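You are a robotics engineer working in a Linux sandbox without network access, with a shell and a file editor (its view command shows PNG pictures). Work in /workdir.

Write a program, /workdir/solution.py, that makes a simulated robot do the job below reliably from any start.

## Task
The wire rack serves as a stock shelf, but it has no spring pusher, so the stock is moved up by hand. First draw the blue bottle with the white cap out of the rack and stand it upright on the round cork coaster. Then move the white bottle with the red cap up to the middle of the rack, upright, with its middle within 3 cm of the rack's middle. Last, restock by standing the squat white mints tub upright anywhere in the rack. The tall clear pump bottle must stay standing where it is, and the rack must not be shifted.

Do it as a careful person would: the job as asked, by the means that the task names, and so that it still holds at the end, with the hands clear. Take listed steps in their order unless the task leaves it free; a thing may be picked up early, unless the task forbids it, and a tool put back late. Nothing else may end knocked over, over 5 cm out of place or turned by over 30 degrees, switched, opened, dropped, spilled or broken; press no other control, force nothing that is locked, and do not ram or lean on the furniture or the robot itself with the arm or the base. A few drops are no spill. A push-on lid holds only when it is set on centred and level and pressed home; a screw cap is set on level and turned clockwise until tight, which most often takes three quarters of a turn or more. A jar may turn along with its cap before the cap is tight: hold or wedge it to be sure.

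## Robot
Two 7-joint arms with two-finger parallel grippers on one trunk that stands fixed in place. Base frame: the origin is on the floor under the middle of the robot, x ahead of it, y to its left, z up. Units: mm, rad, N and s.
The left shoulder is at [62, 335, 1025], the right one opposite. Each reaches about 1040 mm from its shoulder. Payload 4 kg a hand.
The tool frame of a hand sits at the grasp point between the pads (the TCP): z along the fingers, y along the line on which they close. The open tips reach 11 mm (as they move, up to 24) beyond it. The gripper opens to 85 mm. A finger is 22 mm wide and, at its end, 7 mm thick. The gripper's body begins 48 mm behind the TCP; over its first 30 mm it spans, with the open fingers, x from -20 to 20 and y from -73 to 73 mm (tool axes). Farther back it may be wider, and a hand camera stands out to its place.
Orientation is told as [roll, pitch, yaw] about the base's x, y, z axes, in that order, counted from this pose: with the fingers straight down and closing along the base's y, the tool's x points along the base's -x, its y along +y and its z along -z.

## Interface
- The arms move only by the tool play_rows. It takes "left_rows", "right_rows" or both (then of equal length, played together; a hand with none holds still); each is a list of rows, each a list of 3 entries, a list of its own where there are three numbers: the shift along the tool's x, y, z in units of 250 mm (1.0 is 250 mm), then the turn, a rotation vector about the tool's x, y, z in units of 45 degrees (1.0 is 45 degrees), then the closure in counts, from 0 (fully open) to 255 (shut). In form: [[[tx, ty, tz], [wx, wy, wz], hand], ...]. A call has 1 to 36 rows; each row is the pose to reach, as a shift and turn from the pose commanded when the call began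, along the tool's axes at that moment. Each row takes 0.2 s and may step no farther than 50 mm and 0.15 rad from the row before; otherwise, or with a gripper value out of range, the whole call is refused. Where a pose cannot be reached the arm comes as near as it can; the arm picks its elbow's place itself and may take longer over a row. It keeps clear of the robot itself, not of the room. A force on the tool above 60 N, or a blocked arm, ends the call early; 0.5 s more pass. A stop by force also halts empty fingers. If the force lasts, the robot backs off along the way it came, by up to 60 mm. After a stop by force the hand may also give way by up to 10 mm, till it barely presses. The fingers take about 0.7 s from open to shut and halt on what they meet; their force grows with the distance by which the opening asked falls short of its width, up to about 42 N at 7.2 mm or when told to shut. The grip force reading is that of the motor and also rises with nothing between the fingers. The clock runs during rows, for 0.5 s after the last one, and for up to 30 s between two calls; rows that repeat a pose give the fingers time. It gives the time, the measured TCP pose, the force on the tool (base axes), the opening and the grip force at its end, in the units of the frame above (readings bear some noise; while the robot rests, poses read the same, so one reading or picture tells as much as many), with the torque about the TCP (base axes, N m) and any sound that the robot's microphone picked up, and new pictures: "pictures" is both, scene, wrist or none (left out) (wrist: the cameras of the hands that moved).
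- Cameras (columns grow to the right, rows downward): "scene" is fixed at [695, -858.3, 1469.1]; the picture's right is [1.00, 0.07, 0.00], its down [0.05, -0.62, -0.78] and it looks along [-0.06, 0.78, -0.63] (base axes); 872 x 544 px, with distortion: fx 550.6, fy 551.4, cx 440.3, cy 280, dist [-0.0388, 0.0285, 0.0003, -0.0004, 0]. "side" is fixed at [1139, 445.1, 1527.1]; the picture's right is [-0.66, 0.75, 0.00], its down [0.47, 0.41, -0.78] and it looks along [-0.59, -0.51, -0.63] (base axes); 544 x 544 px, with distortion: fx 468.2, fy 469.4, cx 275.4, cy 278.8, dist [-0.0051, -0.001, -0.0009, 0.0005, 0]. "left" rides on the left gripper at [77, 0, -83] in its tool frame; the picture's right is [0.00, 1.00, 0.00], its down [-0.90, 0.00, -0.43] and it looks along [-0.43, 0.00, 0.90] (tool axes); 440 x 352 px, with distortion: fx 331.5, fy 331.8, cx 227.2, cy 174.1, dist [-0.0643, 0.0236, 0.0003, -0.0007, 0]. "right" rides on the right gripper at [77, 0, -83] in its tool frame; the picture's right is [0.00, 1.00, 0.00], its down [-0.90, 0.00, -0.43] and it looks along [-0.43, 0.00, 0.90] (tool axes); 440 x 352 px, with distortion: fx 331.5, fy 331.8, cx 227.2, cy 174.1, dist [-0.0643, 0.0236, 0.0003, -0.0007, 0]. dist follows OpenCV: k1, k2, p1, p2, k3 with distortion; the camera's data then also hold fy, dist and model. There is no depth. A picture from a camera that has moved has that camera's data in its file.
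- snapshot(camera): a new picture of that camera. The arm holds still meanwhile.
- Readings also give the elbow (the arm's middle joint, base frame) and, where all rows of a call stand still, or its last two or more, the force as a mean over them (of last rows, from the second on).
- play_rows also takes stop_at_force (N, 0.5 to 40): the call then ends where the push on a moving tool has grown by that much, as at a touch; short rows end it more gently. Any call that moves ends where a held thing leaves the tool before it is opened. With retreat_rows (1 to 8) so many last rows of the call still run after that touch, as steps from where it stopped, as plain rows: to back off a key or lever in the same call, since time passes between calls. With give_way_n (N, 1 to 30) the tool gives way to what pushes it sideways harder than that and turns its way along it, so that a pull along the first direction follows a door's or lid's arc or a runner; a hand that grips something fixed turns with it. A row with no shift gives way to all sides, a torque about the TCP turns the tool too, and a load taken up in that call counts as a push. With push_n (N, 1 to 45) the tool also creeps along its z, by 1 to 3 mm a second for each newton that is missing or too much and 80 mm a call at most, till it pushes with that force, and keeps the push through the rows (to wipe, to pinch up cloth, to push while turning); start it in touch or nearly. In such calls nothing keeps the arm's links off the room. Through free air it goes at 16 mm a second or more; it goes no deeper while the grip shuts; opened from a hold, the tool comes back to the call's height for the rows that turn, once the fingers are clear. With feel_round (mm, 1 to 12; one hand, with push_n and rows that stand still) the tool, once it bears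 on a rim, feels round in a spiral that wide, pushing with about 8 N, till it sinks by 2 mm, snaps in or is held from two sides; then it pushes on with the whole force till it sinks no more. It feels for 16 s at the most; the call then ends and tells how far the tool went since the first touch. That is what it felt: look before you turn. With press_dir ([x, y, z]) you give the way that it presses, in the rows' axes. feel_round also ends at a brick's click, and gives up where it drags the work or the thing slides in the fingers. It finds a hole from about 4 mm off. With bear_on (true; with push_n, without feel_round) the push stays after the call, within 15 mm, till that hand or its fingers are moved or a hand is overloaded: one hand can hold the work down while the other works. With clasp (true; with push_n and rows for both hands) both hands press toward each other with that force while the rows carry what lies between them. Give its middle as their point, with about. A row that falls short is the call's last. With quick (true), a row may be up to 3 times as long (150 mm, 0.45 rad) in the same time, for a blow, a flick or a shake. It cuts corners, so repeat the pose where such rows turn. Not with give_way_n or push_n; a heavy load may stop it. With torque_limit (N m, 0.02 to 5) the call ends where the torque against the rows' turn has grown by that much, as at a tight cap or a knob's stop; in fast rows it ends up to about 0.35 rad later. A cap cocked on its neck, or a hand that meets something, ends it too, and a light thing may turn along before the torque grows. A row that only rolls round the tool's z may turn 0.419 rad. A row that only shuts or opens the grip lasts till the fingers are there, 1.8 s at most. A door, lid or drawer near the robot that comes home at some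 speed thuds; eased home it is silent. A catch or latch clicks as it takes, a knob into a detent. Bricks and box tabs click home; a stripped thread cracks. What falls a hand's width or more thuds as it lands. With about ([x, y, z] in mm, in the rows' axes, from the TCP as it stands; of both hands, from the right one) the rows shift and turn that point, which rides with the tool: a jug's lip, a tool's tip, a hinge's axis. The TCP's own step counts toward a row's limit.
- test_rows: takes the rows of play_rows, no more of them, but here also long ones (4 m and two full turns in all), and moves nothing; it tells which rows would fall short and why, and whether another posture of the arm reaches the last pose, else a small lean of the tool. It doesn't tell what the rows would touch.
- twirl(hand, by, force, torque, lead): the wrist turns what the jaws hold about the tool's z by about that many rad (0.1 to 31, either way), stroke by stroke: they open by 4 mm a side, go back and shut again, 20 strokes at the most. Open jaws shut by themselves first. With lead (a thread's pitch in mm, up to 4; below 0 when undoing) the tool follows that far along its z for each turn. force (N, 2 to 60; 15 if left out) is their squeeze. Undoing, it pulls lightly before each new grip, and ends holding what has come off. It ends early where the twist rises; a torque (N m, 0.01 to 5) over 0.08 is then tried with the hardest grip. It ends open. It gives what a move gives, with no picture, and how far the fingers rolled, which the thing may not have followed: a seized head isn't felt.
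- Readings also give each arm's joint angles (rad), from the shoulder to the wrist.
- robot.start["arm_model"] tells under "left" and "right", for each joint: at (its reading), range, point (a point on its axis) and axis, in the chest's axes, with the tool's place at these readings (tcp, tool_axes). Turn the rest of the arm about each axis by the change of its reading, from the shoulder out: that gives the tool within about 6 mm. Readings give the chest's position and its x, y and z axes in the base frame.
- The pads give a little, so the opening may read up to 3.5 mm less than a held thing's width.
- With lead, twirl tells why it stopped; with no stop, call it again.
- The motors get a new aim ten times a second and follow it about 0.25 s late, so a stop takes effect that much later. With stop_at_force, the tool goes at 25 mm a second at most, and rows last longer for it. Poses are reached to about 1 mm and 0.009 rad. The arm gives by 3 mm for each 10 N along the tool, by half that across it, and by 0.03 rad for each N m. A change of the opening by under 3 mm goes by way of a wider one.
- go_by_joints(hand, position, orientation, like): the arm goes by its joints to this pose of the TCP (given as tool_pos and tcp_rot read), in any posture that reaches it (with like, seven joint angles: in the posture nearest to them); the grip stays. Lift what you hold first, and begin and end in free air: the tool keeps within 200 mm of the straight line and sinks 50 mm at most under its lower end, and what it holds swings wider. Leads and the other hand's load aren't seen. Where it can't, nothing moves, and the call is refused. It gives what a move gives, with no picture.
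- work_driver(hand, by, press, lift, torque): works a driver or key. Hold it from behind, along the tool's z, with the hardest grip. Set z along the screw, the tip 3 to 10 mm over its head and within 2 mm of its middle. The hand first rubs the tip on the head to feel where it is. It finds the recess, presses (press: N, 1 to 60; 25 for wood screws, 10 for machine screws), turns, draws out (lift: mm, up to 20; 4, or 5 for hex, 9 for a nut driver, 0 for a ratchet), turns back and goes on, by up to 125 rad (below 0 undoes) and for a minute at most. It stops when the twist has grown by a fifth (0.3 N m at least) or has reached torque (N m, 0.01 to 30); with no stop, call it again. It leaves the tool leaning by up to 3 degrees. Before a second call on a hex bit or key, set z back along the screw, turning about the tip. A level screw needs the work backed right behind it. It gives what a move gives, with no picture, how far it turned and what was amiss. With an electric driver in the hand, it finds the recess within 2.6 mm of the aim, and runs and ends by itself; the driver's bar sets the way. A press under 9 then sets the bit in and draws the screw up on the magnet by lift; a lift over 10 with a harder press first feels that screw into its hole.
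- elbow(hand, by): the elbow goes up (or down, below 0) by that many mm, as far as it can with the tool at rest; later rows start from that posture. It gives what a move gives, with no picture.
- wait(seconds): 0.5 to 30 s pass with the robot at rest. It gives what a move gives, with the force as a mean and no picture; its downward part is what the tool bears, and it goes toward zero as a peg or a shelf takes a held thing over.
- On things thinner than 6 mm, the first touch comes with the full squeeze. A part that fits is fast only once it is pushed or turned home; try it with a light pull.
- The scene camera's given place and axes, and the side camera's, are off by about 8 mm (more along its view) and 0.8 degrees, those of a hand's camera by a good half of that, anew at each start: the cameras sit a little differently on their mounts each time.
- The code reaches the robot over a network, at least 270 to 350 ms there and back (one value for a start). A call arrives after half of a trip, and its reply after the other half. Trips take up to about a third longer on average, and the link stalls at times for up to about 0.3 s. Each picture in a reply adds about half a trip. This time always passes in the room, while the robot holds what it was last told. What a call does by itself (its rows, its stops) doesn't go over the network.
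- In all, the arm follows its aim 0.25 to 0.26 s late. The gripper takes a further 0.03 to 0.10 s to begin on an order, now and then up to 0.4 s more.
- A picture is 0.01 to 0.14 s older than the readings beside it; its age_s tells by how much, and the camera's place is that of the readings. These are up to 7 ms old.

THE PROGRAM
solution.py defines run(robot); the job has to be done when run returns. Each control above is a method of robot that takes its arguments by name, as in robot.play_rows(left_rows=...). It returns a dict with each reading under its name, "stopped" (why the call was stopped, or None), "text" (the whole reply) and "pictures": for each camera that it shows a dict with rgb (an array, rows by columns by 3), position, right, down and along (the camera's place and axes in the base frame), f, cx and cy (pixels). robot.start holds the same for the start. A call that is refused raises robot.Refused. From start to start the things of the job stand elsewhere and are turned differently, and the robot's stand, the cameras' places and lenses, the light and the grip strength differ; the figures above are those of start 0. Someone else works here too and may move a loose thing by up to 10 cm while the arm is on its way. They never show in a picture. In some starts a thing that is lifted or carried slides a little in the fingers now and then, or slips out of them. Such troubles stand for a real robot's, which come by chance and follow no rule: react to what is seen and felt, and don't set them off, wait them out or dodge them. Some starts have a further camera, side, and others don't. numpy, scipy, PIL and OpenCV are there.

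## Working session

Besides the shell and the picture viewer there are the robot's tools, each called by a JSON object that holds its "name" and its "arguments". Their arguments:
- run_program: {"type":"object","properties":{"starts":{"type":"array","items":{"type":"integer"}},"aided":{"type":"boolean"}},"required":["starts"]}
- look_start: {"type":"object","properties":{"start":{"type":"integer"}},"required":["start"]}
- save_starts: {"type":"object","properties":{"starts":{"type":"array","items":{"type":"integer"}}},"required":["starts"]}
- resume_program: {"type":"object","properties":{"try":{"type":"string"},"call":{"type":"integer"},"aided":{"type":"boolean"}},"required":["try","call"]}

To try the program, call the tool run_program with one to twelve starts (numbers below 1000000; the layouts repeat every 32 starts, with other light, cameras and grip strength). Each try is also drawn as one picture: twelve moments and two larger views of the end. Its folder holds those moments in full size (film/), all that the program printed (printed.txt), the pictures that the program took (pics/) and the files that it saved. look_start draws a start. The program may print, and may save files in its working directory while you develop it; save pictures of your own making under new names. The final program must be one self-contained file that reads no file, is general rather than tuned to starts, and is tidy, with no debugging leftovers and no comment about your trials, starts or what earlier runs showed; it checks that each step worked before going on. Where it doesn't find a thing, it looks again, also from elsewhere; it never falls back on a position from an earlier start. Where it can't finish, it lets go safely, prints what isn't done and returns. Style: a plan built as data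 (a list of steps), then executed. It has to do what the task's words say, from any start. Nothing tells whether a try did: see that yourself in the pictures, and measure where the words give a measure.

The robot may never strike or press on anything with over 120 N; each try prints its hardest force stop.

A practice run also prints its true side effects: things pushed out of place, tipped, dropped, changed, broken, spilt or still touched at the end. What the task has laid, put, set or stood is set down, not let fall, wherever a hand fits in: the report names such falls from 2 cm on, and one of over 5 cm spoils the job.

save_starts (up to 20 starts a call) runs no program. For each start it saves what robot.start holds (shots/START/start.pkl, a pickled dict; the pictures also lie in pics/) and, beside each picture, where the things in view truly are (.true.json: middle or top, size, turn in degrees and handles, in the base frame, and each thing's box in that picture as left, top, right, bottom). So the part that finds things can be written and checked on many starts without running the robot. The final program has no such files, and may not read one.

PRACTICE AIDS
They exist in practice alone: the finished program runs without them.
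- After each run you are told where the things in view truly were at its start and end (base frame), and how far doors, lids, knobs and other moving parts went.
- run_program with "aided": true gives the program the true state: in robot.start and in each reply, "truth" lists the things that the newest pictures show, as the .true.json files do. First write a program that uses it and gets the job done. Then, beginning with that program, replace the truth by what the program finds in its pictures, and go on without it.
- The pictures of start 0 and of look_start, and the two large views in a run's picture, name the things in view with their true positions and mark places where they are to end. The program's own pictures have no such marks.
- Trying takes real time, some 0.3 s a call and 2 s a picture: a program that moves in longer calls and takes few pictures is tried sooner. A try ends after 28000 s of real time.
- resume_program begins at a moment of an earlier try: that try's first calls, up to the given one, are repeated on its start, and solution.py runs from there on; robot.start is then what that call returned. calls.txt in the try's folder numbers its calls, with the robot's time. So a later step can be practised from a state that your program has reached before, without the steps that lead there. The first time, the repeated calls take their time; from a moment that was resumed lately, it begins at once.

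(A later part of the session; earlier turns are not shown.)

```bash
cd /workdir && cat dev/p3_planning.py
```

```text
# ---------------------------------------------------------------- planning

FINGERS_DOWN = np.diag([1.0, -1, -1])           # with the camera ahead
RANDOM = np.random.default_rng(0)
ORIGIN = Pose(np.zeros(3), np.eye(3))
LEVER = 200.0                                   # mm that count as much as one rad
REACH = 732                                     # from the shoulder to the wrist
FAR = 60.0                                      # a gap wider than this is of no interest
HOVER = 14.0                                    # the straight stretch of a lift or a set-down

# The stretches of each thing that may be pinched: (lowest height, highest, width).
HOLDS = {BLUE: ((108, 142, 34), (6, 90, 48)), WHITE: ((108, 142, 37), (6, 90, 52)), TUB: ((4, 61, 51),)}


def to_path(pose):
    """A tool pose as a point of a path: position, lean and twist, all in mm."""
    R = pose.R.reshape(-1, 3, 3)
    lean = swing(-UP, R[:, :, 2])
    twist = heading((turn(-lean) @ R)[:, :, 0])
    return np.c_[pose.p.reshape(-1, 3), LEVER * lean[:, :2], LEVER * twist].reshape(*pose.p.shape[:-1], 6)


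def to_pose(points):
    flat = points.reshape(-1, 6)
    R = turn(flat[:, [3, 4, 4]] * (1, 1, 0) / LEVER) @ about(2, flat[:, 5] / LEVER) @ FINGERS_DOWN
    return Pose(points[..., :3], R.reshape(*points.shape[:-1], 3, 3))


def leaning(azimuth, lean):
    """The tool's axes with its fingers leaning from straight down to an azimuth, camera on top."""
    return about(2, azimuth) @ about(1, -lean) @ FINGERS_DOWN


def reach_margin(hand, pose):
    """Roughly how far (mm) the arm is from the end of its reach or of its wrist's joints."""
    arm = wrist(pose) - shoulder(hand)
    span, along = length(arm), unit(arm)
    bend = np.arccos(np.clip((span ** 2 + FOREARM ** 2 - UPPER_ARM ** 2) / (2 * span * FOREARM), -1, 1))
    forearm = np.cos(bend)[..., None] * along - np.sin(bend)[..., None] * unit(UP - along[..., 2:] * along)
    twist = np.abs(to_path(pose)[..., 5] / LEVER - heading(arm))
    return np.min([REACH - span, span - 300, LEVER * (1.9 - angle_between(forearm, pose.R[..., 2])),
                   LEVER * (2.4 - twist), LEVER * (1.45 - np.abs(heading(arm)))], axis=0)


@dataclass
class Room:
    """What is known of the table and of what is on it."""
    rack: Pose
    things: dict
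    clutter: Clutter
    hands: dict                                 # the pose of each hand

    def replacing(self, thing):
        return replace(self, things={**self.things, thing.name: thing})

    def without(self, name):
        return replace(self, things={key: thing for key, thing in self.things.items() if key != name})

    def gaps(self, poses, spheres):
        """For each pose of a body, its gap to the table, the rack, the clutter and each thing."""
        centres = poses.to_base(spheres[:, :3])
        radii = np.broadcast_to(spheres[:, 3], centres.shape[:-1])
        obstacles = [(self.rack.p, 290, lambda points: rack_distance(self.rack, points)),
                     (self.rack.p, 1000, self.clutter.distance)]
        obstacles += [(thing.middle, 110, thing.distance) for thing in self.things.values()]
        gaps = [centres[..., 2] - TABLE - radii]
        low = gaps[0] < 260
        for middle, size, distance in obstacles:
            near = low & (np.abs(centres[..., 0] - middle[0]) < size + radii + 30)
            near &= np.abs(centres[..., 1] - middle[1]) < size + radii + 30
            gaps.append(np.full(radii.shape, FAR))
            gaps[-1][near] = distance(centres[near]) - radii[near]
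        return np.minimum(np.stack([gap.min(-1) for gap in gaps], -1), FAR)

    def arm_gaps(self, hand, poses):
        """The same for the arm: its forearm to the room, its hand to the other one, and its reach."""
        other = next(pose for name, pose in self.hands.items() if name != hand)
        forearm = wrist(poses) + 70 * unit(shoulder(hand) - wrist(poses))
        to_room = self.gaps(Pose(forearm, poses.R), np.array([[0, 0, 0, 55.0]])).min(-1)
        to_other = np.min([segment_distance(p, other.p, wrist(other)) for p in (poses.p, wrist(poses))], axis=0)
        return np.minimum(np.stack([to_room, to_other - 190, 2 + reach_margin(hand, poses)], -1), FAR)


class Body(NamedTuple):
    """A hand as it moves: how wide it is open, and what it holds (in the tool frame)."""
    hand: str
    opening: float
    load: Thing = None

    def gaps(self, room, poses):
        parts = [hand_spheres(round(self.opening))]
        if self.load is not None:
            spheres = thing_spheres(self.load.name)
            parts.append(np.c_[self.load.pose.to_base(spheres[:, :3]), spheres[:, 3]])
            room = room.without(self.load.name)
        return np.concatenate([room.gaps(poses, part) for part in parts] + [room.arm_gaps(self.hand, poses)], -1)


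def tightness(gaps):
    """The cost of narrow gaps."""
    return (np.exp((6 - np.maximum(gaps, -15)) / 4) + 0.25 * (1 - gaps / FAR) ** 2).sum(-1)


def distances_along(path):
    return np.r_[0, np.cumsum(length(np.diff(path, axis=0)))]


def interpolated(path, marks, wanted):
    return np.column_stack([np.interp(wanted, marks, values) for values in path.T])


def respaced(path, spacing):
    gone = distances_along(path)
    return interpolated(path, gone, line(0, gone[-1] + 1e-6, spacing))


class Passage:
    """The search for a short path with wide gaps, which is as narrow as its ends only close to them."""
    BLOCKED = 1e6

    def __init__(self, room, body, start, goal, least=3):
        self.room, self.body, self.ends = room, body, np.array([to_path(start), to_path(goal)])
        self.least = least                      # the narrowest gap allowed
        self.end_gaps = body.gaps(room, to_pose(self.ends))

    def survey(self, points):
        """The cost of each mm of path at these points, and the least gap there."""
        gaps = self.body.gaps(self.room, to_pose(points))
        needed = [gap - 1.5 + 0.08 * length(points - end)[..., None] for gap, end in zip(self.end_gaps, self.ends)]
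        blocked = (gaps < np.minimum(np.minimum(*needed), self.least)).any(-1)
        return 1 + 5 * tightness(gaps) + self.BLOCKED * blocked, gaps.min(-1)

    def cost(self, path):
        for spacing in (24, 4):
            densities, gaps = self.survey(respaced(path, spacing))
            if densities.max() > self.BLOCKED:
                return np.inf
            if gaps.min() > 20:
                break
        return distances_along(path)[-1] * densities.mean() + 1e-6

    def corners_round(self, end, other):
        """Points that lead away from one end: along the likely ways out, and at random."""
        R = to_pose(end).R
        ways = [UP, -R[:, 2], UP - R[:, 2], shoulder(self.body.hand) + 300 * UP - end[:3]]
        if self.body.load is not None:
            ways += [0.3 * UP + side * R @ self.body.load.axis for side in (1, -1)]
        shifts = (unit(np.array(ways))[:, None] * np.array([15, 35, 70, 120, 180])[:, None]).reshape(-1, 3)
        drawn = unit(RANDOM.normal(size=(90, 3)) + UP - R[:, 2] / 2) * np.geomspace(12, 320, 90)[:, None]
        turns = (other - end)[3:] * RANDOM.uniform(size=(90, 1)) * ramp(length(drawn), 40, 200)[:, None]
        return end + np.vstack([np.c_[shifts, 0 * shifts], np.c_[drawn, turns + RANDOM.normal(size=(90, 3)) * drawn / 4]])

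    def rough_path(self):
        """The cheapest way over random corners. A stretch is checked only once it is wanted."""
        between = np.linspace(*self.ends, 70) + RANDOM.normal((-40, 0, 130, 0, 0, 0), (80, 80, 70, 20, 20, 20), (70, 6))
        corners = np.vstack([self.ends, self.corners_round(*self.ends), self.corners_round(*self.ends[::-1]), between])
        densities, gaps = self.survey(corners)
        corners, densities, gaps = (values[densities < self.BLOCKED] for values in (corners, densities, gaps))
        spans = length(corners[:, None] - corners)
        doubt = np.maximum(spans - gaps[:, None] - gaps, 0) / 40
        costs, checked = spans * np.sqrt(np.outer(densities, densities)) * (1 + doubt), set()
        while len(checked) < 500:
            totals, before = dijkstra(costs, indices=1, return_predecessors=True)
            if np.isinf(totals[0]):
                break
            route = [0]
            while route[-1] != 1:
                route.append(before[route[-1]])
            unchecked = {tuple(sorted(pair)) for pair in zip(route, route[1:])} - checked
            if not unchecked:
                return corners[route]
            for a, b in unchecked:
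                costs[a, b] = costs[b, a] = self.cost(corners[[a, b]])
            checked |= unchecked
        return None

    def relaxed(self, path, size):
        """The cheapest path through points of a given one, each of which may shift by about that size."""
        fine = respaced(path, 5)
        marks = np.cumsum(1 / np.clip(self.survey(fine)[1], 6, 35))
        points = interpolated(fine, marks, line(marks[0], marks[-1], 0.2))
        leeway = np.minimum(size, length(points[:, None] - self.ends).min(-1) / 4)
        moves = RANDOM.normal(size=(5, 6)) / 2
        options = points[:, None] + leeway[:, None, None] * np.vstack([np.zeros(6), moves, -moves])
        densities = self.survey(options)[0]
        totals, choices = np.zeros(options.shape[1]), []
        for i in range(1, len(options)):
            steps = length(options[i][:, None] - options[i - 1]) * (densities[i][:, None] + densities[i - 1])
            choices.append((totals + steps).argmin(1))
            totals = (totals + steps).min(1)
        route = [0]
        for choice in choices[::-1]:
            route.append(choice[route[-1]])
        return options[np.arange(len(options)), route[::-1]]

    def smooth(self, path):
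        cost = self.cost(path)
        for size in np.geomspace(20, 3, 16):
            trial = self.relaxed(path, size)
            trial_cost = self.cost(trial)
            if trial_cost < cost:
                path, cost = trial, trial_cost
        return path


def find_path(room, body, start, goal):
    """A path between two tool poses, or None."""
    passage = Passage(room, body, start, goal)
    if distances_along(passage.ends)[-1] < 12:
        return passage.ends
    for _ in range(2):
        path = passage.rough_path()
        if path is not None:
            return passage.smooth(path)
    return None


class Grip(NamedTuple):
    """A hand, the stretch of a thing that it pinches, and how wide it opens for that."""
    hand: str
    hold: tuple
    opening: float

    def costs(self, room, thing, ways):
        """How tight it is to stand open round a thing in these ways, and to close on it."""
        poses, costs = pinching(thing, ways), np.full(ways.shape[:-1], np.inf)
        possible = (reach_margin(self.hand, poses) > -12) & (poses.R[..., 2, 2] < 0.2)
        if possible.any():
            poses, room = poses.at(possible), room.without(thing.name).replacing(thing)
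            closed = room.gaps(poses, finger_spheres(self.hold[2]))
            closed[:, -1] = 3 * closed[:, -1] + 12 + 20 * (closed[:, -1] > -2)
            costs[possible] = tightness(Body(self.hand, self.opening).gaps(room, poses)) + np.exp(3 - closed.min(-1)) / 4
        return costs

    def looseness(self, thing, ways):
        """The cost of a pinch that covers little of the thing, or lies below its middle."""
        height, ahead, lean = (ways[..., [i]] for i in range(3))
        up = np.arange(*self.hold[:2]) + 0.5 - height
        x, z = up * np.sin(lean) - ahead * np.cos(lean), -up * np.cos(lean) - ahead * np.sin(lean)
        covered = (ramp(np.abs(x), 15, 5) * ramp(np.abs(z - 3), 19, 7)).sum(-1)
        return (16 / (covered + 0.5)) ** 2 + ramp(height[..., 0], thing.height / 2, 0)


class Grasp(NamedTuple):
    """A way to take a thing and to put it down again."""
    cost: float
    grip: Grip
    ways: np.ndarray                            # at the pick and at the place
    goal: "Goal"


class Goal(NamedTuple):
    thing: Thing
    cost: float
    regrip: bool = False                        # only a stop on the way, to take a new grip


def pinching(thing, ways):
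    """Tool poses across a thing's axis, each given by the TCP's height and offset ahead, the
    lean from the axis, the side of the camera and the spin round the axis."""
    height, ahead, lean, side, spin = ways.reshape(-1, 5).T
    p = thing.pose.to_base(np.c_[ahead * np.cos(spin), ahead * np.sin(spin), height])
    R = thing.pose.R @ leaning(spin, lean) @ about(2, side)
    return Pose(p.reshape(*ways.shape[:-1], 3), R.reshape(*ways.shape[:-1], 3, 3))


def effort(picks, places):
    """A small cost for turning the hand, which settles the choice where there is room."""
    start, end = to_path(picks)[..., 3:], to_path(places)[..., 3:]
    return (length(start - end) + length(start - to_path(Pose(UP, leaning(0, 0.7)))[3:]) / 2) / 500


def rough_grasps(room, thing, grip, goals):
    """The best grasp for each goal out of a coarse set."""
    step = np.radians(15)
    ways = grid(line(grip.hold[0] + 15, grip.hold[1], 20), [0], np.arange(0, np.pi, step), (0, np.pi),
                np.arange(0, 2 * np.pi, step))
    ways = ways.reshape(-1, *ways.shape[-2:])
    pick_costs = grip.costs(room, thing, ways) + grip.looseness(thing, ways)
    for goal in goals:
        reached = (reach_margin(grip.hand, pinching(goal.thing, ways)) > 0) & (pinching(goal.thing, ways).R[..., 2, 2] < 0.2)
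        kinds = np.argsort(np.where(reached.any(1), pick_costs.min(1), np.inf))[:24]
        totals = (pick_costs[kinds][:, :, None] + grip.costs(room, goal.thing, ways[kinds])[:, None]
                  + effort(pinching(thing, ways[kinds][:, :, None]), pinching(goal.thing, ways[kinds][:, None])))
        for _ in range(2):
            k, i, j = np.unravel_index(totals.argmin(), totals.shape)
            yield Grasp(totals[k, i, j] + goal.cost, grip, ways[kinds[k], [i, j]], goal)
            totals[np.abs(ways[kinds, 0, 2:4] - ways[kinds[k], 0, 2:4]).sum(-1) < 2.5 * step] = np.inf


def refined(room, thing, grasp):
    """The grasp after a search among ever smaller changes to it."""
    grip = grasp.grip
    for scale in np.geomspace(1, 0.15, 7):
        changes = RANDOM.normal(size=(70, 6)) * (8, 5, 0.15, 0, 0.15, 0.15) * scale * np.arange(70)[:, None] ** 0.3 / 3
        picks, places = grasp.ways[0] + changes[:, :5], grasp.ways[1] + changes[:, [0, 1, 2, 3, 5]]
        totals = (grip.costs(room, thing, picks) + grip.costs(room, grasp.goal.thing, places) + grasp.goal.cost
                  + grip.looseness(thing, picks) + effort(pinching(thing, picks), pinching(grasp.goal.thing, places)))
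        best = totals.argmin()
        grasp = grasp._replace(cost=totals[best], ways=np.array([picks[best], places[best]]))
    return grasp


def find_grasps(room, thing, goals):
    """Grasps that serve to bring a thing to one of the goals, the best first."""
    grips = [Grip(hand, hold, hold[2] + 2 * play) for hand in SIDES for hold in HOLDS[thing.name] for play in (9, 4)]
    rough = [grasp for grip in grips for grasp in rough_grasps(room, thing, grip, goals) if np.isfinite(grasp.cost)]
    best = sorted(rough, key=lambda grasp: grasp.cost)[:10]
    return sorted((refined(room, thing, grasp) for grasp in best), key=lambda grasp: grasp.cost)


def find_place(room, body, goals, near):
    """For a thing in the hand: the goal and the tool pose, close to a given one, to set it down in."""
    options, load = [], body.load
    for goal in goals:
        R = goal.thing.pose.R @ about(2, np.radians(np.arange(0, 360, 3))) @ load.pose.R.T
        poses = Pose(goal.thing.foot - R @ load.foot, R)
        gaps = Body(body.hand, body.opening).gaps(room.without(load.name), poses)
        costs = tightness(gaps) + goal.cost + length(to_path(poses) - to_path(near)) / 150
        options.append((costs.min(), goal, poses.at(costs.argmin())))
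    return min(options, key=lambda option: option[0], default=(np.inf, None, None))


def free_goals(room, things, costs):
    """Those of the places for a thing that are free, as goals; narrow ones cost more."""
    gaps = [room.without(thing.name).without(COASTER).gaps(thing.pose, thing_spheres(thing.name))[2:] for thing in things]
    return [Goal(thing, cost + tightness(gap)) for thing, cost, gap in zip(things, costs, gaps) if gap.min() > 1]


def table_goals(room, name, near, lying=False):
    """Open spots on the table near a point, where a thing can be put down to take a new grip."""
    spots = grid(np.arange(620, 860, 60), np.arange(-620, 700, 60), [TABLE]).reshape(-1, 3)
    goals, others = [], room.without(name)
    for spot in sorted(spots, key=lambda spot: length(spot - near) + spot[0]):
        space = np.array([[0, 0, 30, 75.0 if lying else 45.0]])
        in_rack = (np.abs((spot - room.rack.p) @ room.rack.R)[:2] < RACK_HALF).all()
        if (in_rack or room.clutter.inside_edge(spot) < space[0, 3] + 20 or others.gaps(Pose(spot, ORIGIN.R), space)[1:].min() < 30
                or any(length(goal.thing.middle - spot) < 150 for goal in goals)):
            continue
        upright = Thing(name, spot, UP)
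        if lying:
            goals += [Goal(Thing(name, spot + upright.radius * UP - axis * upright.height / 2, axis), 0)
                      for axis in np.array([(0, 1.0, 0), (0, -1.0, 0)])]
        else:
            goals.append(Goal(upright, length(spot - near) / 500))
    return goals[:4]
```

```bash
cd /workdir && cat dev/p4_robot.py dev/p5_job.py
```

```text
# ---------------------------------------------------------------- the robot's controls

TOOL_AT_ZERO = np.diag([-1.0, 1, -1])           # the tool's axes at zero roll, pitch and yaw
ELBOW_UP = [-0.7, 0.4, 0.0, 1.5, -1.0, 1.4, 1.8]  # joint angles of either arm at rest
MAX_ROWS = 36
NARROW = 12                                     # through narrower gaps the hand feels its way
BUMP, TOUCH = 5, 3                              # N


class Trouble(Exception):
    """Something has not gone as planned."""


def timed(path, gaps_at):
    """A path as one point for each row, slow at its ends, bends and narrows, and which rows are narrow."""
    points = respaced(path, 3)
    gone, ways = distances_along(points), unit(np.gradient(points, axis=0))
    gaps = ndimage.minimum_filter1d(gaps_at(points), 7, mode="nearest")
    bends = length(ways - ndimage.uniform_filter1d(ways, 7, axis=0, mode="nearest"))
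    steps = np.clip(np.min([1.2 * gaps - 4, 20 / (length(ways[:, 3:]) + 1e-6), 4 / (bends + 1e-6)], axis=0), 4, 42)
    steps[[0, -1]] = 4
    steps = (steps + np.abs(gone[:, None] - gone)).min(1)
    clock = np.r_[0, np.cumsum(np.diff(gone) / steps[1:])]
    ticks = line(0, clock[-1] + 1e-6, 1)[1:]
    narrow = np.pad(np.interp(ticks, clock, gaps) < NARROW, 2)
    return interpolated(points, clock, ticks), ndimage.binary_closing(narrow, iterations=2)[2:-2]


def cut_short(path, by):
    """A path without its last so many mm."""
    gone = distances_along(path)
    return interpolated(path, gone, np.r_[gone[gone < gone[-1] - by], max(gone[-1] - by, 0)])


class Rig:
    """The arms and the cameras, in terms of poses and views."""

    def __init__(self, robot):
        self.robot, self.readings = robot, dict(robot.start)
        self.aims = {hand: self.pose(hand) for hand in SIDES}       # the poses last commanded
        self.closures = dict.fromkeys(SIDES, 0)
        self.fixed_cameras = [camera for camera in robot.start["pictures"] if camera not in SIDES]
        self.errors = {camera: np.zeros(6) for camera in (*self.fixed_cameras, *SIDES)}

    def pose(self, hand):
        R = Rotation.from_euler("xyz", self.readings[hand + "_tcp_rot"]).as_matrix() @ TOOL_AT_ZERO
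        return Pose(np.array(self.readings[hand + "_tool_pos"], float), R)

    def opening(self, hand):
        return float(np.clip(self.readings[hand + "_opening"], 0, FULL_OPENING))

    def view(self, camera, picture=None):
        spheres = []
        for hand in SIDES:
            pose, elbow, own = self.pose(hand), self.readings[hand + "_elbow"], hand_spheres(round(self.opening(hand)))
            links = np.vstack([line(shoulder(hand), elbow, 30), line(elbow, wrist(pose), 30)])
            spheres += [np.c_[pose.to_base(own[:, :3]), own[:, 3]], np.c_[links, np.full(len(links), 50)]]
        picture = picture or self.robot.snapshot(camera=camera)["pictures"][camera]
        return View(camera, picture, self.errors, np.vstack(spheres))

    def rows(self, hand, points):
        aim, poses = self.aims[hand], to_pose(points)
        shifts = (poses.p - aim.p) @ aim.R / 250
        turns = Rotation.from_matrix(aim.R.T @ poses.R).as_rotvec() / (np.pi / 4)
        return {hand + "_rows": [[shift, by, self.closures[hand]] for shift, by in zip(shifts.tolist(), turns.tolist())]}

    def reaches(self, hand, path):
        """Whether the arm, from its present posture, can follow a path."""
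        gone = distances_along(path)
        points = interpolated(path, gone, np.linspace(0, gone[-1], MAX_ROWS))
        return f"{hand} hand would fall short" not in self.robot.test_rows(**self.rows(hand, points))

    def play(self, hand, points, **options):
        """Plays one row for each point. Gives the reason if that was stopped."""
        for first in range(0, len(points), MAX_ROWS):
            part = points[first:first + MAX_ROWS]
            reply = self.robot.play_rows(**self.rows(hand, part), pictures="none", **options)
            self.readings.update(reply)
            measured = to_path(self.pose(hand))
            arrived = not reply["stopped"] and length(measured - part[-1]) < 9
            self.aims[hand] = to_pose(part[-1] + 0.25 * (measured - part[-1]) if arrived else measured)
            if not arrived:
                return reply["stopped"] or "the arm fell short"
        return None

    def follow(self, hand, path, gaps_at=lambda points: np.full(len(points), FAR)):
        """Goes along a path from the present pose. Gives the reason if that was stopped."""
        points, narrow = timed(np.vstack([to_path(self.aims[hand]), path]), gaps_at)
        for part in np.split(np.arange(len(points)), np.flatnonzero(np.diff(narrow)) + 1):
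            stopped = self.play(hand, points[part], **({"stop_at_force": BUMP} if narrow[part[0]] else {}))
            if stopped:
                return stopped
        return None

    def set_opening(self, hand, opening):
        self.closures[hand] = int(np.clip(3 * (FULL_OPENING - opening), 0, SHUT))
        self.play(hand, np.tile(to_path(self.aims[hand]), (2, 1)))

    def swing_to(self, hand, pose):
        """Goes through free air by the joints, into a posture with the elbow up."""
        angles = Rotation.from_matrix(pose.R @ TOOL_AT_ZERO).as_euler("xyz").tolist()
        self.readings.update(self.robot.go_by_joints(hand=hand, position=pose.p.tolist(), orientation=angles,
                                                     like=ELBOW_UP))
        self.aims[hand] = self.pose(hand)


# ---------------------------------------------------------------- the job

STANDOFF = 70                                   # the hand stops so far short of its goal, to look
TOO_TIGHT = 30                                  # the highest cost of a grasp that is tried
ATTEMPTS = 7

# Views for a hand camera: the point looked at (ahead of and outward from the rack's middle), the
# turn away from the shoulder's direction, the tilt from straight down, and the distance.
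SURVEY = (((-40, 380), 0, 0.4, 470), ((0, 0), 0.8, 0.7, 450), ((0, 0), 0, 0.3, 420))
WIDER_SURVEY = (((0, 600), 0, 0.6, 560), ((150, 250), 0, 0.7, 560), ((0, 0), -0.35, 0.55, 450),
                ((-120, 150), 0.3, 0.2, 450))


class Step(NamedTuple):
    task: str
    thing: str
    needs: tuple                                # other things that it depends on
    goals: Callable                             # room -> the places where the thing may be stood
    done: Callable                              # room -> whether it stands where it should


def in_rack_frame(room, point):
    return (point - room.rack.p) @ room.rack.R


def rack_goals(room, name, spots):
    feet = room.rack.to_base(np.array([spot[:3] for spot in spots], float))
    return free_goals(room, [Thing(name, foot, UP) for foot in feet], [spot[3] for spot in spots])


def coaster_top(room):
    return free_goals(room, [Thing(BLUE, room.things[COASTER].point(6), UP)], [0])


def rack_middle(room):
    return rack_goals(room, WHITE, [(0, y, RAIL_TOP, abs(y) / 20) for y in (0, 12, -12)])


def rack_spaces(room):
    on_rails = [(0, side * y, RAIL_TOP, 0) for side in (1, -1) for y in (82, 96)]
    in_gaps = [(x, y, 0, 6) for x in (-55, 55) for y in (-75, 75)]
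    return rack_goals(room, TUB, on_rails + in_gaps)


def stands_on_coaster(room):
    bottle = room.things[BLUE]
    return bottle.tilt < 0.12 and length(bottle.foot - room.things[COASTER].point(6)) < 22


def stands_in_middle(room):
    bottle = room.things[WHITE]
    return bottle.tilt < 0.12 and length(in_rack_frame(room, bottle.middle)[:2]) < 22


def stands_in_rack(room):
    tub = room.things[TUB]
    return tub.tilt < 0.14 and (np.abs(in_rack_frame(room, tub.foot)) < (100, 118, RAIL_TOP + 6)).all()


PLAN = [
    Step("stand the blue bottle on the coaster", BLUE, (COASTER,), coaster_top, stands_on_coaster),
    Step("move the white bottle to the middle of the rack", WHITE, (), rack_middle, stands_in_middle),
    Step("stand the mints tub in the rack", TUB, (), rack_spaces, stands_in_rack),
]


def rest_pose(hand, target):
    """Out of the way, with the hand's camera toward a point."""
    p = np.array([540.0, 420 * SIDES[hand], 1190])
    return Pose(p, leaning(np.clip(heading(target - p), -0.7, 0.7), 1.05))


def view_pose(hand, middle, offset, turned, tilt, distance):
    target = middle + (offset[0], offset[1] * SIDES[hand], 30)
    azimuth = heading(target - shoulder(hand)) - SIDES[hand] * turned
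    R = leaning(azimuth, tilt + CAMERA_PITCH)
    return Pose(target - distance * leaning(azimuth, tilt)[:, 2] - R @ HAND_CAMERA, R)


class Job:
    def __init__(self, robot):
        self.rig, self.room = Rig(robot), None
        self.hand = None                        # the hand that is at work
        self.grip = self.load = None            # how it grips, and what it holds (in the tool frame)
        self.source = None                      # where that thing came from
        self.lost = set()                       # things that are not where they were last seen

    # -------- looking

    def start(self):
        views = [self.rig.view(camera, picture) for camera, picture in self.rig.robot.start["pictures"].items()]
        middle = rack_pose(*search_rack(views)).p
        for hand in SIDES:
            self.rig.swing_to(hand, rest_pose(hand, middle))
        self.survey(middle)

    def survey(self, middle):
        """Looks at the table from several sides, and from further ones if something is missing."""
        views = [self.rig.view(camera) for camera in self.rig.fixed_cameras]
        for spots in (SURVEY, WIDER_SURVEY):
            for hand in SIDES:
                for spot in spots:
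                    self.rig.follow(hand, to_path(view_pose(hand, middle, *spot)))
                    views.append(self.rig.view(hand))
                self.rig.follow(hand, to_path(rest_pose(hand, middle)))
            place, share = fit_rack(views, search_rack(views), calibrate=True)
            middle = rack_pose(*place).p
            if share > 0.35:
                rack, things = rack_pose(*place), search_things(views, {})
                self.room = Room(rack, things, Clutter(views, rack, list(things.values())), self.rig.aims)
                self.lost = SHAPES.keys() - things.keys()
                if not self.lost:
                    return
        if self.room is None:
            raise Trouble("the rack is not to be seen")

    def look(self):
        """Checks on every thing with all cameras, and searches for those that have moved."""
        views = [self.rig.view(camera) for camera in self.rig.errors]
        things = dict(self.room.things)
        if self.load is not None:
            things[self.load.name] = self.load.carried(ORIGIN, self.rig.pose(self.hand))
        self.lost = SHAPES.keys() - things.keys()
        for name, thing in things.items():
            others = [other for other in things.values() if other is not thing]
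            fit, share = fit_thing(views, thing, others, upright=name == COASTER)
            if share is not None and share < LEAST_SHARE[name]:
                self.lost.add(name)
            elif fit.gap_to(thing) > 3:
                things[name] = replace(fit, spout=find_spout(views, fit) if name == PUMP else None)
        held = {self.load.name} if self.load is not None else set()
        if self.lost - held:
            found = search_things(views, {name: things[name] for name in things.keys() - (self.lost - held)})
            things.update(found)
            self.lost -= found.keys() - held
        if held:
            self.load = things[self.load.name].carried(self.rig.pose(self.hand), ORIGIN)
        self.room = replace(self.room, things=things)

    def expect(self, *names):
        for name in self.lost.intersection(names):
            raise Trouble(f"the {name} is not to be seen")

    # -------- moving

    def body(self):
        return Body(self.hand, self.rig.opening(self.hand), self.load)

    def path_to(self, pose):
        path = find_path(self.room, self.body(), self.rig.aims[self.hand], pose)
        if path is None:
            raise Trouble("there is no free way")
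        return path

    def travel(self, path):
        body = self.body()
        stopped = self.rig.follow(self.hand, path[1:], lambda points: body.gaps(self.room, to_pose(points))[:, :-1].min(-1))
        self.check_hold()
        if stopped:
            raise Trouble(stopped)

    def check_hold(self):
        if self.load is not None and self.rig.opening(self.hand) < self.grip.hold[2] - 9:
            name, self.load = self.load.name, None
            self.lost.add(name)
            self.room = self.room.without(name)
            raise Trouble(f"the {name} has slipped out of the fingers")

    def rest(self):
        """Takes the hand that is at work out of the way."""
        if self.hand is not None:
            self.travel(self.path_to(rest_pose(self.hand, self.room.rack.p)))
            self.rig.set_opening(self.hand, FULL_OPENING)
            self.hand = None

    # -------- taking a thing and putting it down

    def choose(self, step, may_regrip):
        """A grasp that the arm can carry out, and its way there. It may lead to a spot on the table."""
        room, thing, goals = self.room, self.room.things[step.thing], step.goals(self.room)
        if not goals:
            raise Trouble(f"there is no room for the {step.thing}")
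        grasps = find_grasps(room, thing, goals)
        for lying, extra in ((False, 5), (True, 9)):
            if may_regrip and (not grasps or grasps[0].cost > extra + 2):
                spots = table_goals(room, step.thing, goals[0].thing.foot, lying)
                spots = [Goal(spot.thing, spot.cost + extra, True) for spot in spots]
                grasps = sorted(grasps + find_grasps(room, thing, spots), key=lambda grasp: grasp.cost)
        for grasp in (grasp for grasp in grasps if grasp.cost < TOO_TIGHT):
            hand, pick, place = grasp.grip.hand, pinching(thing, grasp.ways[0]), pinching(grasp.goal.thing, grasp.ways[1])
            loaded = Body(hand, grasp.grip.hold[2], thing.carried(pick, ORIGIN))
            there = find_path(room, Body(hand, grasp.grip.opening), self.rig.aims[hand], pick)
            onward = None if there is None else find_path(room, loaded, pick, place.shifted(HOVER * UP))
            if onward is not None and self.rig.reaches(hand, np.vstack([there, onward, to_path(place)])):
                return grasp, there
        raise Trouble(f"there is no way to take the {step.thing}")

    def take(self, step, grasp, path):
        self.hand, self.grip = grasp.grip.hand, grasp.grip
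        planned = self.room.things[step.thing]
        self.rig.set_opening(self.hand, self.grip.opening)
        self.travel(cut_short(path, STANDOFF))
        self.look()
        self.expect(step.thing)
        self.source = self.room.things[step.thing]
        if self.source.gap_to(planned) > 8:
            raise Trouble(f"the {step.thing} has been moved")
        self.travel(self.path_to(pinching(self.source, grasp.ways[0])))
        self.rig.set_opening(self.hand, 0)
        if abs(self.rig.opening(self.hand) - self.grip.hold[2] + 1) > 5:
            self.rig.set_opening(self.hand, self.grip.opening)
            raise Trouble(f"the fingers have missed the {step.thing}")
        self.load = self.source.carried(self.rig.pose(self.hand), ORIGIN)

    def put(self, goals, near):
        """Stands the thing in the hand on one of the goals. Lets go once it is felt and seen to be there."""
        def aim(near):
            cost, goal, place = find_place(self.room, self.body()._replace(opening=self.grip.opening), goals(self.room), near)
            if cost > TOO_TIGHT:
                raise Trouble(f"there is no room for the {self.load.name}")
            return goal.thing, place

        for _ in range(5):
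            goal, near = aim(near)
            path = self.path_to(near.shifted(HOVER * UP))
            if length(path[-1] - path[0]) > STANDOFF + 25:
                self.travel(cut_short(path, STANDOFF - HOVER))
            else:
                self.travel(path)
                touched = self.rig.play(self.hand, line(path[-1], to_path(near.shifted(-7 * UP)), 1.5), stop_at_force=TOUCH)
                self.check_hold()
                self.look()
                thing = self.room.things[self.load.name]
                if touched and any(stands_as(thing, goal.thing) for goal in goals(self.room)):
                    return self.let_go()
                self.travel(np.array([to_path(self.rig.aims[self.hand].shifted(by * UP)) for by in (0, HOVER)]))
            self.look()
        raise Trouble(f"the {self.load.name} could not be set down")

    def let_go(self):
        self.room = self.room.replacing(self.load.carried(ORIGIN, self.rig.pose(self.hand)))
        self.load = None
        self.rig.set_opening(self.hand, self.grip.opening)

    def recover(self):
        """After trouble: puts down what is held, takes the hand away and looks afresh."""
        if self.hand is not None:
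            self.look()
        if self.load is not None:
            name, here = self.load.name, self.rig.aims[self.hand]
            spots = [Goal(self.source, 3)] + table_goals(self.room, name, here.p) + table_goals(self.room, name, here.p, True)
            self.put(lambda room: spots, here)
        self.rest()
        self.look()
        if self.lost:
            self.survey(self.room.rack.p)

    def carry_out(self, step):
        """Works at a step until it is seen to be done. Tells whether it is."""
        regrips = 0
        for attempt in range(ATTEMPTS + 1):
            try:
                if self.hand is not None or self.lost.intersection((step.thing, *step.needs)):
                    self.recover()
                self.expect(step.thing, *step.needs)
                if step.done(self.room) or attempt == ATTEMPTS:
                    return step.done(self.room)
                grasp, path = self.choose(step, may_regrip=regrips < 2)
                self.take(step, grasp, path)
                regrips += grasp.goal.regrip
                goals = (lambda room: [grasp.goal]) if grasp.goal.regrip else step.goals
                self.put(goals, pinching(grasp.goal.thing, grasp.ways[1]))
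                self.rest()
                self.look()
            except (Trouble, self.rig.robot.Refused) as trouble:
                print(f"While trying to {step.task}: {trouble}")
        return False


def stands_as(thing, goal):
    offset = thing.foot - goal.foot
    return length(offset[:2]) < 5.5 and abs(offset[2]) < 6 and angle_between(thing.axis, goal.axis) < 0.09


def run(robot):
    job, undone = Job(robot), list(PLAN)
    job.start()
    while undone and job.carry_out(undone[0]):
        undone.pop(0)
    for step in undone:
        print(f"Not done: {step.task}")
```

```bash
cd /workdir && cat dev/dbg.py brief.sh show.sh; cat tmp/hard.py tmp/worlds.py tmp/pl.py
```

```text
# ===== development only =====
import time as _time, pickle as _pickle, traceback as _tb, functools as _ft
np.set_printoptions(linewidth=220, suppress=True, precision=1)
_T0 = _time.process_time(); _S = {'truth': {}, 't': 0, 'n': 0, 'looks': []}
_NAMES = {BLUE: ('hand lotion bottle', 57.5), WHITE: ('lens cleaner bottle', 57.5), PUMP: ('hand gel bottle', 80), TUB: ('mints tub', 26), COASTER: ('coaster', 3)}
def LOG(*a):
    with open('log.txt', 'a') as f: print(f"[{_S['n']} {_S['t']:.0f}s cpu{_time.process_time()-_T0:.0f}]", *a, file=f)
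_print = print
def print(*a, **k):
    if 'file' not in k: LOG('PRINT', *a)
    _print(*a, **k)
class _Spy:
    def __init__(s, r): s._r = r; s.start = r.start; s.Refused = r.Refused
    def __getattr__(s, name):
        def call(**kw):
            r = getattr(s._r, name)(**kw); _S['n'] += 1; _S['t'] = r.get('time_s', _S['t'])
            for t in r.get('truth') or []:
                if 'centre' in t: _S['truth'][t['name']] = (t, _S['n'])
            if name in ('play_rows', 'go_by_joints'):
                h = kw.get('hand') or ('left' if 'left_rows' in kw else 'right')
                LOG('  ', name[:4], h[0], len(kw.get(h + '_rows', [])), kw.get('stop_at_force', ''), r[h + '_tool_pos'], 'F', r[h + '_ft_force'], 'op', r[h + '_opening'], 'elb', np.round(r[h + '_elbow']).astype(int), 'q', np.array(r[h + '_joint angles']), ('STOP ' + r['stopped'][:150]) if r['stopped'] else '', r.get('sound', r.get('sounds', '')))
            if name == 'test_rows': LOG('   test', r['text'][:300].replace('\n', ' '))
            return r
        return call
def _things(job):
    out = []
    for n, t in job.room.things.items():
        tr = _S['truth'].get(_NAMES[n][0]); e = ''
        if tr and _S['n'] - tr[1] < 40: e = f" err{t.point(_NAMES[n][1]) - tr[0]['centre']}/{np.degrees(t.tilt) - tr[0].get('tilt', 0):.0f}"
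        out.append(f"{n[:4]}{np.round(t.foot - [0, 0, TABLE]).astype(int)}t{np.degrees(t.tilt):.0f}{e}")
    return ' '.join(out) + f' lost={job.lost or ""}'
def _wrap(cls, name, after):
    f = getattr(cls, name) if cls else globals()[name]
    def g(*a, **k):
        t = _time.process_time(); r = f(*a, **k); after(r, _time.process_time() - t, *a, **k); return r
    setattr(cls, name, g) if cls else globals().__setitem__(name, g)
_S['shares'] = []
_wrap(None, 'fit_thing', lambda r, dt, views, start, others, *a, **k: (not a) and _S['shares'].append(f"{start.name[:2]}{r[1] if r[1] is None else round(float(r[1]), 2)}/{r[0].gap_to(start):.1f}"))
def _looked(r, dt, job, *a):
    LOG('LOOK', f'{dt:.1f}s', ' '.join(_S['shares']), '|', _things(job)); _S['shares'].clear()
_wrap(Job, 'look', _looked); _wrap(Job, 'survey', _looked)
_wrap(None, 'best_fit', lambda r, dt, *a: LOG('  found', r[0] and (r[0].name, r[0].foot), round(float(r[1]), 2), f'{dt:.1f}s'))
_wrap(None, 'fit_rack', lambda r, dt, *a, **k: LOG('  rack', r[0][:2], np.degrees(r[0][2]).round(1), round(r[1], 2)))
def _g(g): return f"{g.grip.hand[0]} c{g.cost:.1f} h{g.ways[0,0]:.0f}{g.ways[0,1]:+.0f} play{(g.grip.opening-g.grip.hold[2])/2} lean{np.degrees(g.ways[0,2]):.0f}{'^' if g.ways[0,3]==0 else 'v'} spin{np.degrees(wrap(g.ways[:,4]))} goal{g.goal.thing.foot}{'R' if g.goal.regrip else ''}"
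_wrap(None, 'find_grasps', lambda r, dt, *a: LOG('  grasps', [round(g.cost, 1) for g in r][:5] and np.array([g.cost for g in r]), f'{dt:.1f}s'))
_wrap(Job, 'choose', lambda r, dt, job, step, **k: LOG('CHOSE', step.thing, _g(r[0]), f'{dt:.1f}s'))
def _path(r, dt, room, body, a, b):
    LOG('  path', 'NONE' if r is None else f"L{distances_along(r)[-1]:.0f} c{Passage(room, body, a, b).cost(r):.0f} top{r[:, 2].max():.0f}", f'{dt:.1f}s ends', body.gaps(room, a).min().round(1), body.gaps(room, b).min().round(1))
    if r is None: _pickle.dump((room.rack, {n: (t.foot, t.axis, t.spout) for n, t in room.things.items()}, room.clutter.field, tuple(body[:2]), body.load and (body.load.name, body.load.foot, body.load.axis), tuple(a), tuple(b)) and ((tuple(room.rack), {n: (t.foot, t.axis, t.spout) for n, t in room.things.items()}, tuple(body[:2]), body.load and (body.load.name, body.load.foot, body.load.axis), tuple(a), tuple(b))), open(f"nopath{_S['n']}.pkl", 'wb'))
_wrap(None, 'find_path', _path)
_wrap(None, 'find_place', lambda r, dt, *a: LOG('  place', round(r[0], 1), r[1] and r[1].thing.foot))
def _viewed(r, dt, rig, camera, picture=None):
    _S['looks'].append((_S['n'], camera, {k: (cv2.imencode('.png', v)[1] if k == 'rgb' else v) for k, v in r.picture.items()}, {k: v for k, v in rig.readings.items() if k.startswith(('left_', 'right_'))}, {c: e.copy() for c, e in rig.errors.items()}, {k: v[0] for k, v in _S['truth'].items()}))
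_wrap(Rig, 'view', _viewed)
_run = run
def run(robot):
    try: _run(_Spy(robot))
    except Exception: LOG(_tb.format_exc()); raise
    finally: _pickle.dump(_S['looks'], open('looks.pkl', 'wb')); LOG('END')
#!/bin/sh
for d in runs/$1_start*; do echo "== $d"; grep -E "CHOSE|PRINT|Error|END|NONE|fall short|STOP|lost=\{" $d/log.txt | grep -v " 3 \[.*as was asked" | sed 's/ elb .*STOP/ STOP/; s/LOOK\(.*\)|.*lost/LOOK\1 lost/' | cut -c1-${2:-200} | head -${3:-14}; done
#!/bin/sh
# show.sh run start [width]: the log without plain moves
grep -v "^\[[^]]*\]    \(play\|go_b\).*\]  *$" runs/$1_start$2/log.txt | cut -c1-${3:-220}
import sys; sys.argv=sys.argv[:1]+sys.argv[1:]
src=open('/workdir/tmp/pl.py').read().split("if __name__")[0]; exec(src)
s=int(sys.argv[1]); name={'b':BLUE,'w':WHITE,'t':TUB}[sys.argv[2]]
room=world(s)
if name!=BLUE: room=room.replacing(goals(room,BLUE)[0].thing)
L=lambda p:((p-room.rack.p)@room.rack.R).round(1)
for n,t in room.things.items(): print(n,L(t.foot),(t.axis@room.rack.R*100).round(0),'gaps',room.without(n).gaps(t.pose,thing_spheres(n)))
t=room.things[name]; gs=find_grasps(room,t,goals(room,name))
for g in gs[:4]: print(desc(room,g,name))
for ly in (False,True):
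    for g in find_grasps(room,t,table_goals(room,name,room.rack.p,ly))[:3]: print('relay',ly,desc(room,g,name))
g=gs[0]; pick,place=pinching(t,g.ways[0]),pinching(g.goal.thing,g.ways[1]); load=t.carried(pick,ORIGIN); b=Body(g.grip.hand,g.grip.hold[2],load)
for least in (-1.5,-4,-7):
    t0=time.time(); P=Passage(room,b,pick,place.shifted(HOVER*UP),least); r=P.rough_path()
    if r is None: print(least,'none',time.time()-t0); continue
    for k in range(3): r=P.smooth(r); print(least,round(P.cost(r)),round(time.time()-t0,1))
    f=respaced(r,7)[:22]; G=b.gaps(room,to_pose(f))
    for q,gg in zip(f,G):
        c=load.carried(ORIGIN,to_pose(q)); print(L(c.foot),round(np.degrees(c.tilt)),gg[[1,3,4,7,8,10,11,-1]])
    print(list(room.without(name).things)); break
import sys; sys.path.insert(0,'/workdir/tmp')
import numpy as np, tr
def layout(s):
    T=tr.truth(s); out={}
    def ax(b,c,mid):
        if b not in T: return None
        cb=np.array(T[b]['centre'])
        a=np.array([0,0,1.])
        if c in T:
            a=np.array(T[c].get('centre') if 'handles' not in T[c] else T[c]['handles'][0])-cb; a/=np.linalg.norm(a)
            if T[b]['tilt']<2: a=np.array([0,0,1.])
        elif T[b]['tilt']>5: print('no cap',s,b)
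        return cb-a*mid,a
    out['blue']=ax('hand lotion bottle','hand lotion cap',57.5)
    capn=[k for k in T if 'lens' in k and 'bottle' not in k]
    out['white']=ax('lens cleaner bottle',capn[0] if capn else None,57.5)
    out['pump']=ax('hand gel bottle','gel pump',80)
    out['tub']=ax('mints tub','mints cap',26)
    c=T.get('coaster_top'); out['coaster']=(np.array(c['top'])-[0,0,6],np.array([0,0,1.])) if c else None
    sp=None
    if 'gel pump' in T and out['pump']:
        f,a=out['pump']; d=np.array(T['gel pump']['centre'])-f; d-=a*(d@a); sp=f+a*195+35*d/np.linalg.norm(d)
    out['spout']=sp; out['rack']=np.array(T['wire rack']['top'][:2]); out['yaw']=T['wire rack']['yaw']
    out['names']=set(T)
    return out
if __name__=='__main__':
    np.set_printoptions(precision=0,suppress=True)
    for s in range(32):
        L=layout(s); r=np.r_[L['rack'],768]
        f=lambda k:'None' if L[k] is None else f"{(L[k][0]-r).round().astype(int).tolist()}"+('' if L[k][1][2]>0.997 else f"{L[k][1].round(2).tolist()}")
        print(s,L['rack'].astype(int).tolist(),*[k[0]+f(k) for k in('blue','white','pump','tub','coaster')])
    print(set.union(*[layout(s)['names'] for s in range(32)]))
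import sys,time,pickle,os; sys.path.insert(0,'/workdir/tmp')
import io,contextlib
exec(''.join(open('/workdir/dev/'+f).read() for f in ('p1_geometry.py','p2_vision.py','p3_planning.py')))
np.set_printoptions(linewidth=200,suppress=True,precision=1)
from worlds import layout
class NoClutter:
    def distance(s,p): return np.full(p.shape[:-1],200.)
    def inside_edge(s,p): return p[0]-590
def park(h): return Pose(np.array([540,SIDES[h]*420,1190.]),leaning(-SIDES[h]*0.7,1.05))
def world(s):
    with contextlib.redirect_stdout(io.StringIO()): L=layout(s)
    f=f'/workdir/tmp/w{s+32}.pkl'
    if os.path.exists(f):
        r,T=pickle.load(open(f,'rb')); things={n:Thing(n,*v) for n,v in T.items()}; rack=rack_pose(*r)
    else:
        rack=rack_pose(*L['rack'],np.radians(-1.3))
        things={n:Thing(n,*L[k]) for n,k in ((BLUE,'blue'),(WHITE,'white'),(PUMP,'pump'),(TUB,'tub'),(COASTER,'coaster'))}
        things[PUMP].spout=L['spout'] if L['spout'] is not None else things[PUMP].point(195)+[0,35,0]
        if s==8:
            c=things[BLUE].point(57.5); a=unit(np.array([0.0,1,0.08])); things[BLUE]=Thing(BLUE,c-57.5*a,a)
    return Room(rack,things,NoClutter(),{h:park(h) for h in SIDES})
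def goals(room,name):
    if name==BLUE: return [Goal(Thing(BLUE,room.things[COASTER].point(6),UP),0)]
    sp=[(0,0,0),(0,12,.4),(0,-12,.4)] if name==WHITE else [(0,s*y,0) for s in (1,-1) for y in (80,90,100)]
    out=[]
    for x,y,c in sp:
        t=Thing(name,room.rack.to_base(np.array([[x,y,RAIL_TOP]]))[0],UP)
        g=room.without(name).gaps(t.pose,thing_spheres(name))[2:]
        if g.min()>1: out.append(Goal(t,c+tightness(g)))
    return out
def desc(room,g,name):
    t=room.things[name]; pick,place=pinching(t,g.ways[0]),pinching(g.goal.thing,g.ways[1]); z=pick.R[:,2]; z2=place.R[:,2]; b=Body(g.grip.hand,g.grip.opening)
    gp=b.gaps(room.without(name),pick); gq=b.gaps(room.without(name),place)
    return f"{b.hand[0]} c{g.cost:.1f} h{g.ways[0,0]:.0f}{g.ways[0,1]:+.0f} loose{g.grip.looseness(t,g.ways[0]):.1f} op{g.grip.opening-g.grip.hold[2]:.0f} lean{np.degrees(g.ways[0,2]):.0f} az{np.degrees(heading(z)):.0f}>{np.degrees(heading(z2)):.0f} {'^' if g.ways[0,3]==0 else 'v'} gap{gp[:-1].min():.1f}/{gq[:-1].min():.1f} reach{gp[-1]-2:.0f}/{gq[-1]-2:.0f}"
if __name__=='__main__':
  for s in [int(a) for a in sys.argv[1:] if a.isdigit()] or range(32):
    room=world(s)
    for name in (BLUE,WHITE,TUB):
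        t0=time.time(); G=goals(room,name); gs=find_grasps(room,room.things[name],G); cl=''
        t1=time.time()
        if not gs: print(s,name[:4],'NONE',len(G)); room=room.replacing(G[0][0]) if G else room; continue
        g=gs[0]; msg=''
        if 'paths' in sys.argv:
            pick,place=pinching(room.things[name],g.ways[0]),pinching(g.goal.thing,g.ways[1]); h=g.grip.hand
            load=room.things[name].carried(pick,ORIGIN)
            for rm,b,a,c in ((room,Body(h,g.grip.opening),park(h),pick),(room,Body(h,g.grip.hold[2],load),pick,place.shifted(HOVER*UP)),(room.replacing(g.goal.thing),Body(h,g.grip.opening),place,park(h))):
                t2=time.time(); r=find_path(rm,b,a,c)
                msg+=f" | {'NOPATH' if r is None else f'L{distances_along(r)[-1]:.0f} c{Passage(rm,b,a,c).cost(r):.0f} z{r[:,2].max():.0f}'} {time.time()-t2:.1f}s"
        if g.cost>4 or 'all' in sys.argv: print(s,name[:4],cl,desc(room,g,name),f'{t1-t0:.1f}s',msg,flush=True)
        room=room.replacing(g.goal.thing)
```

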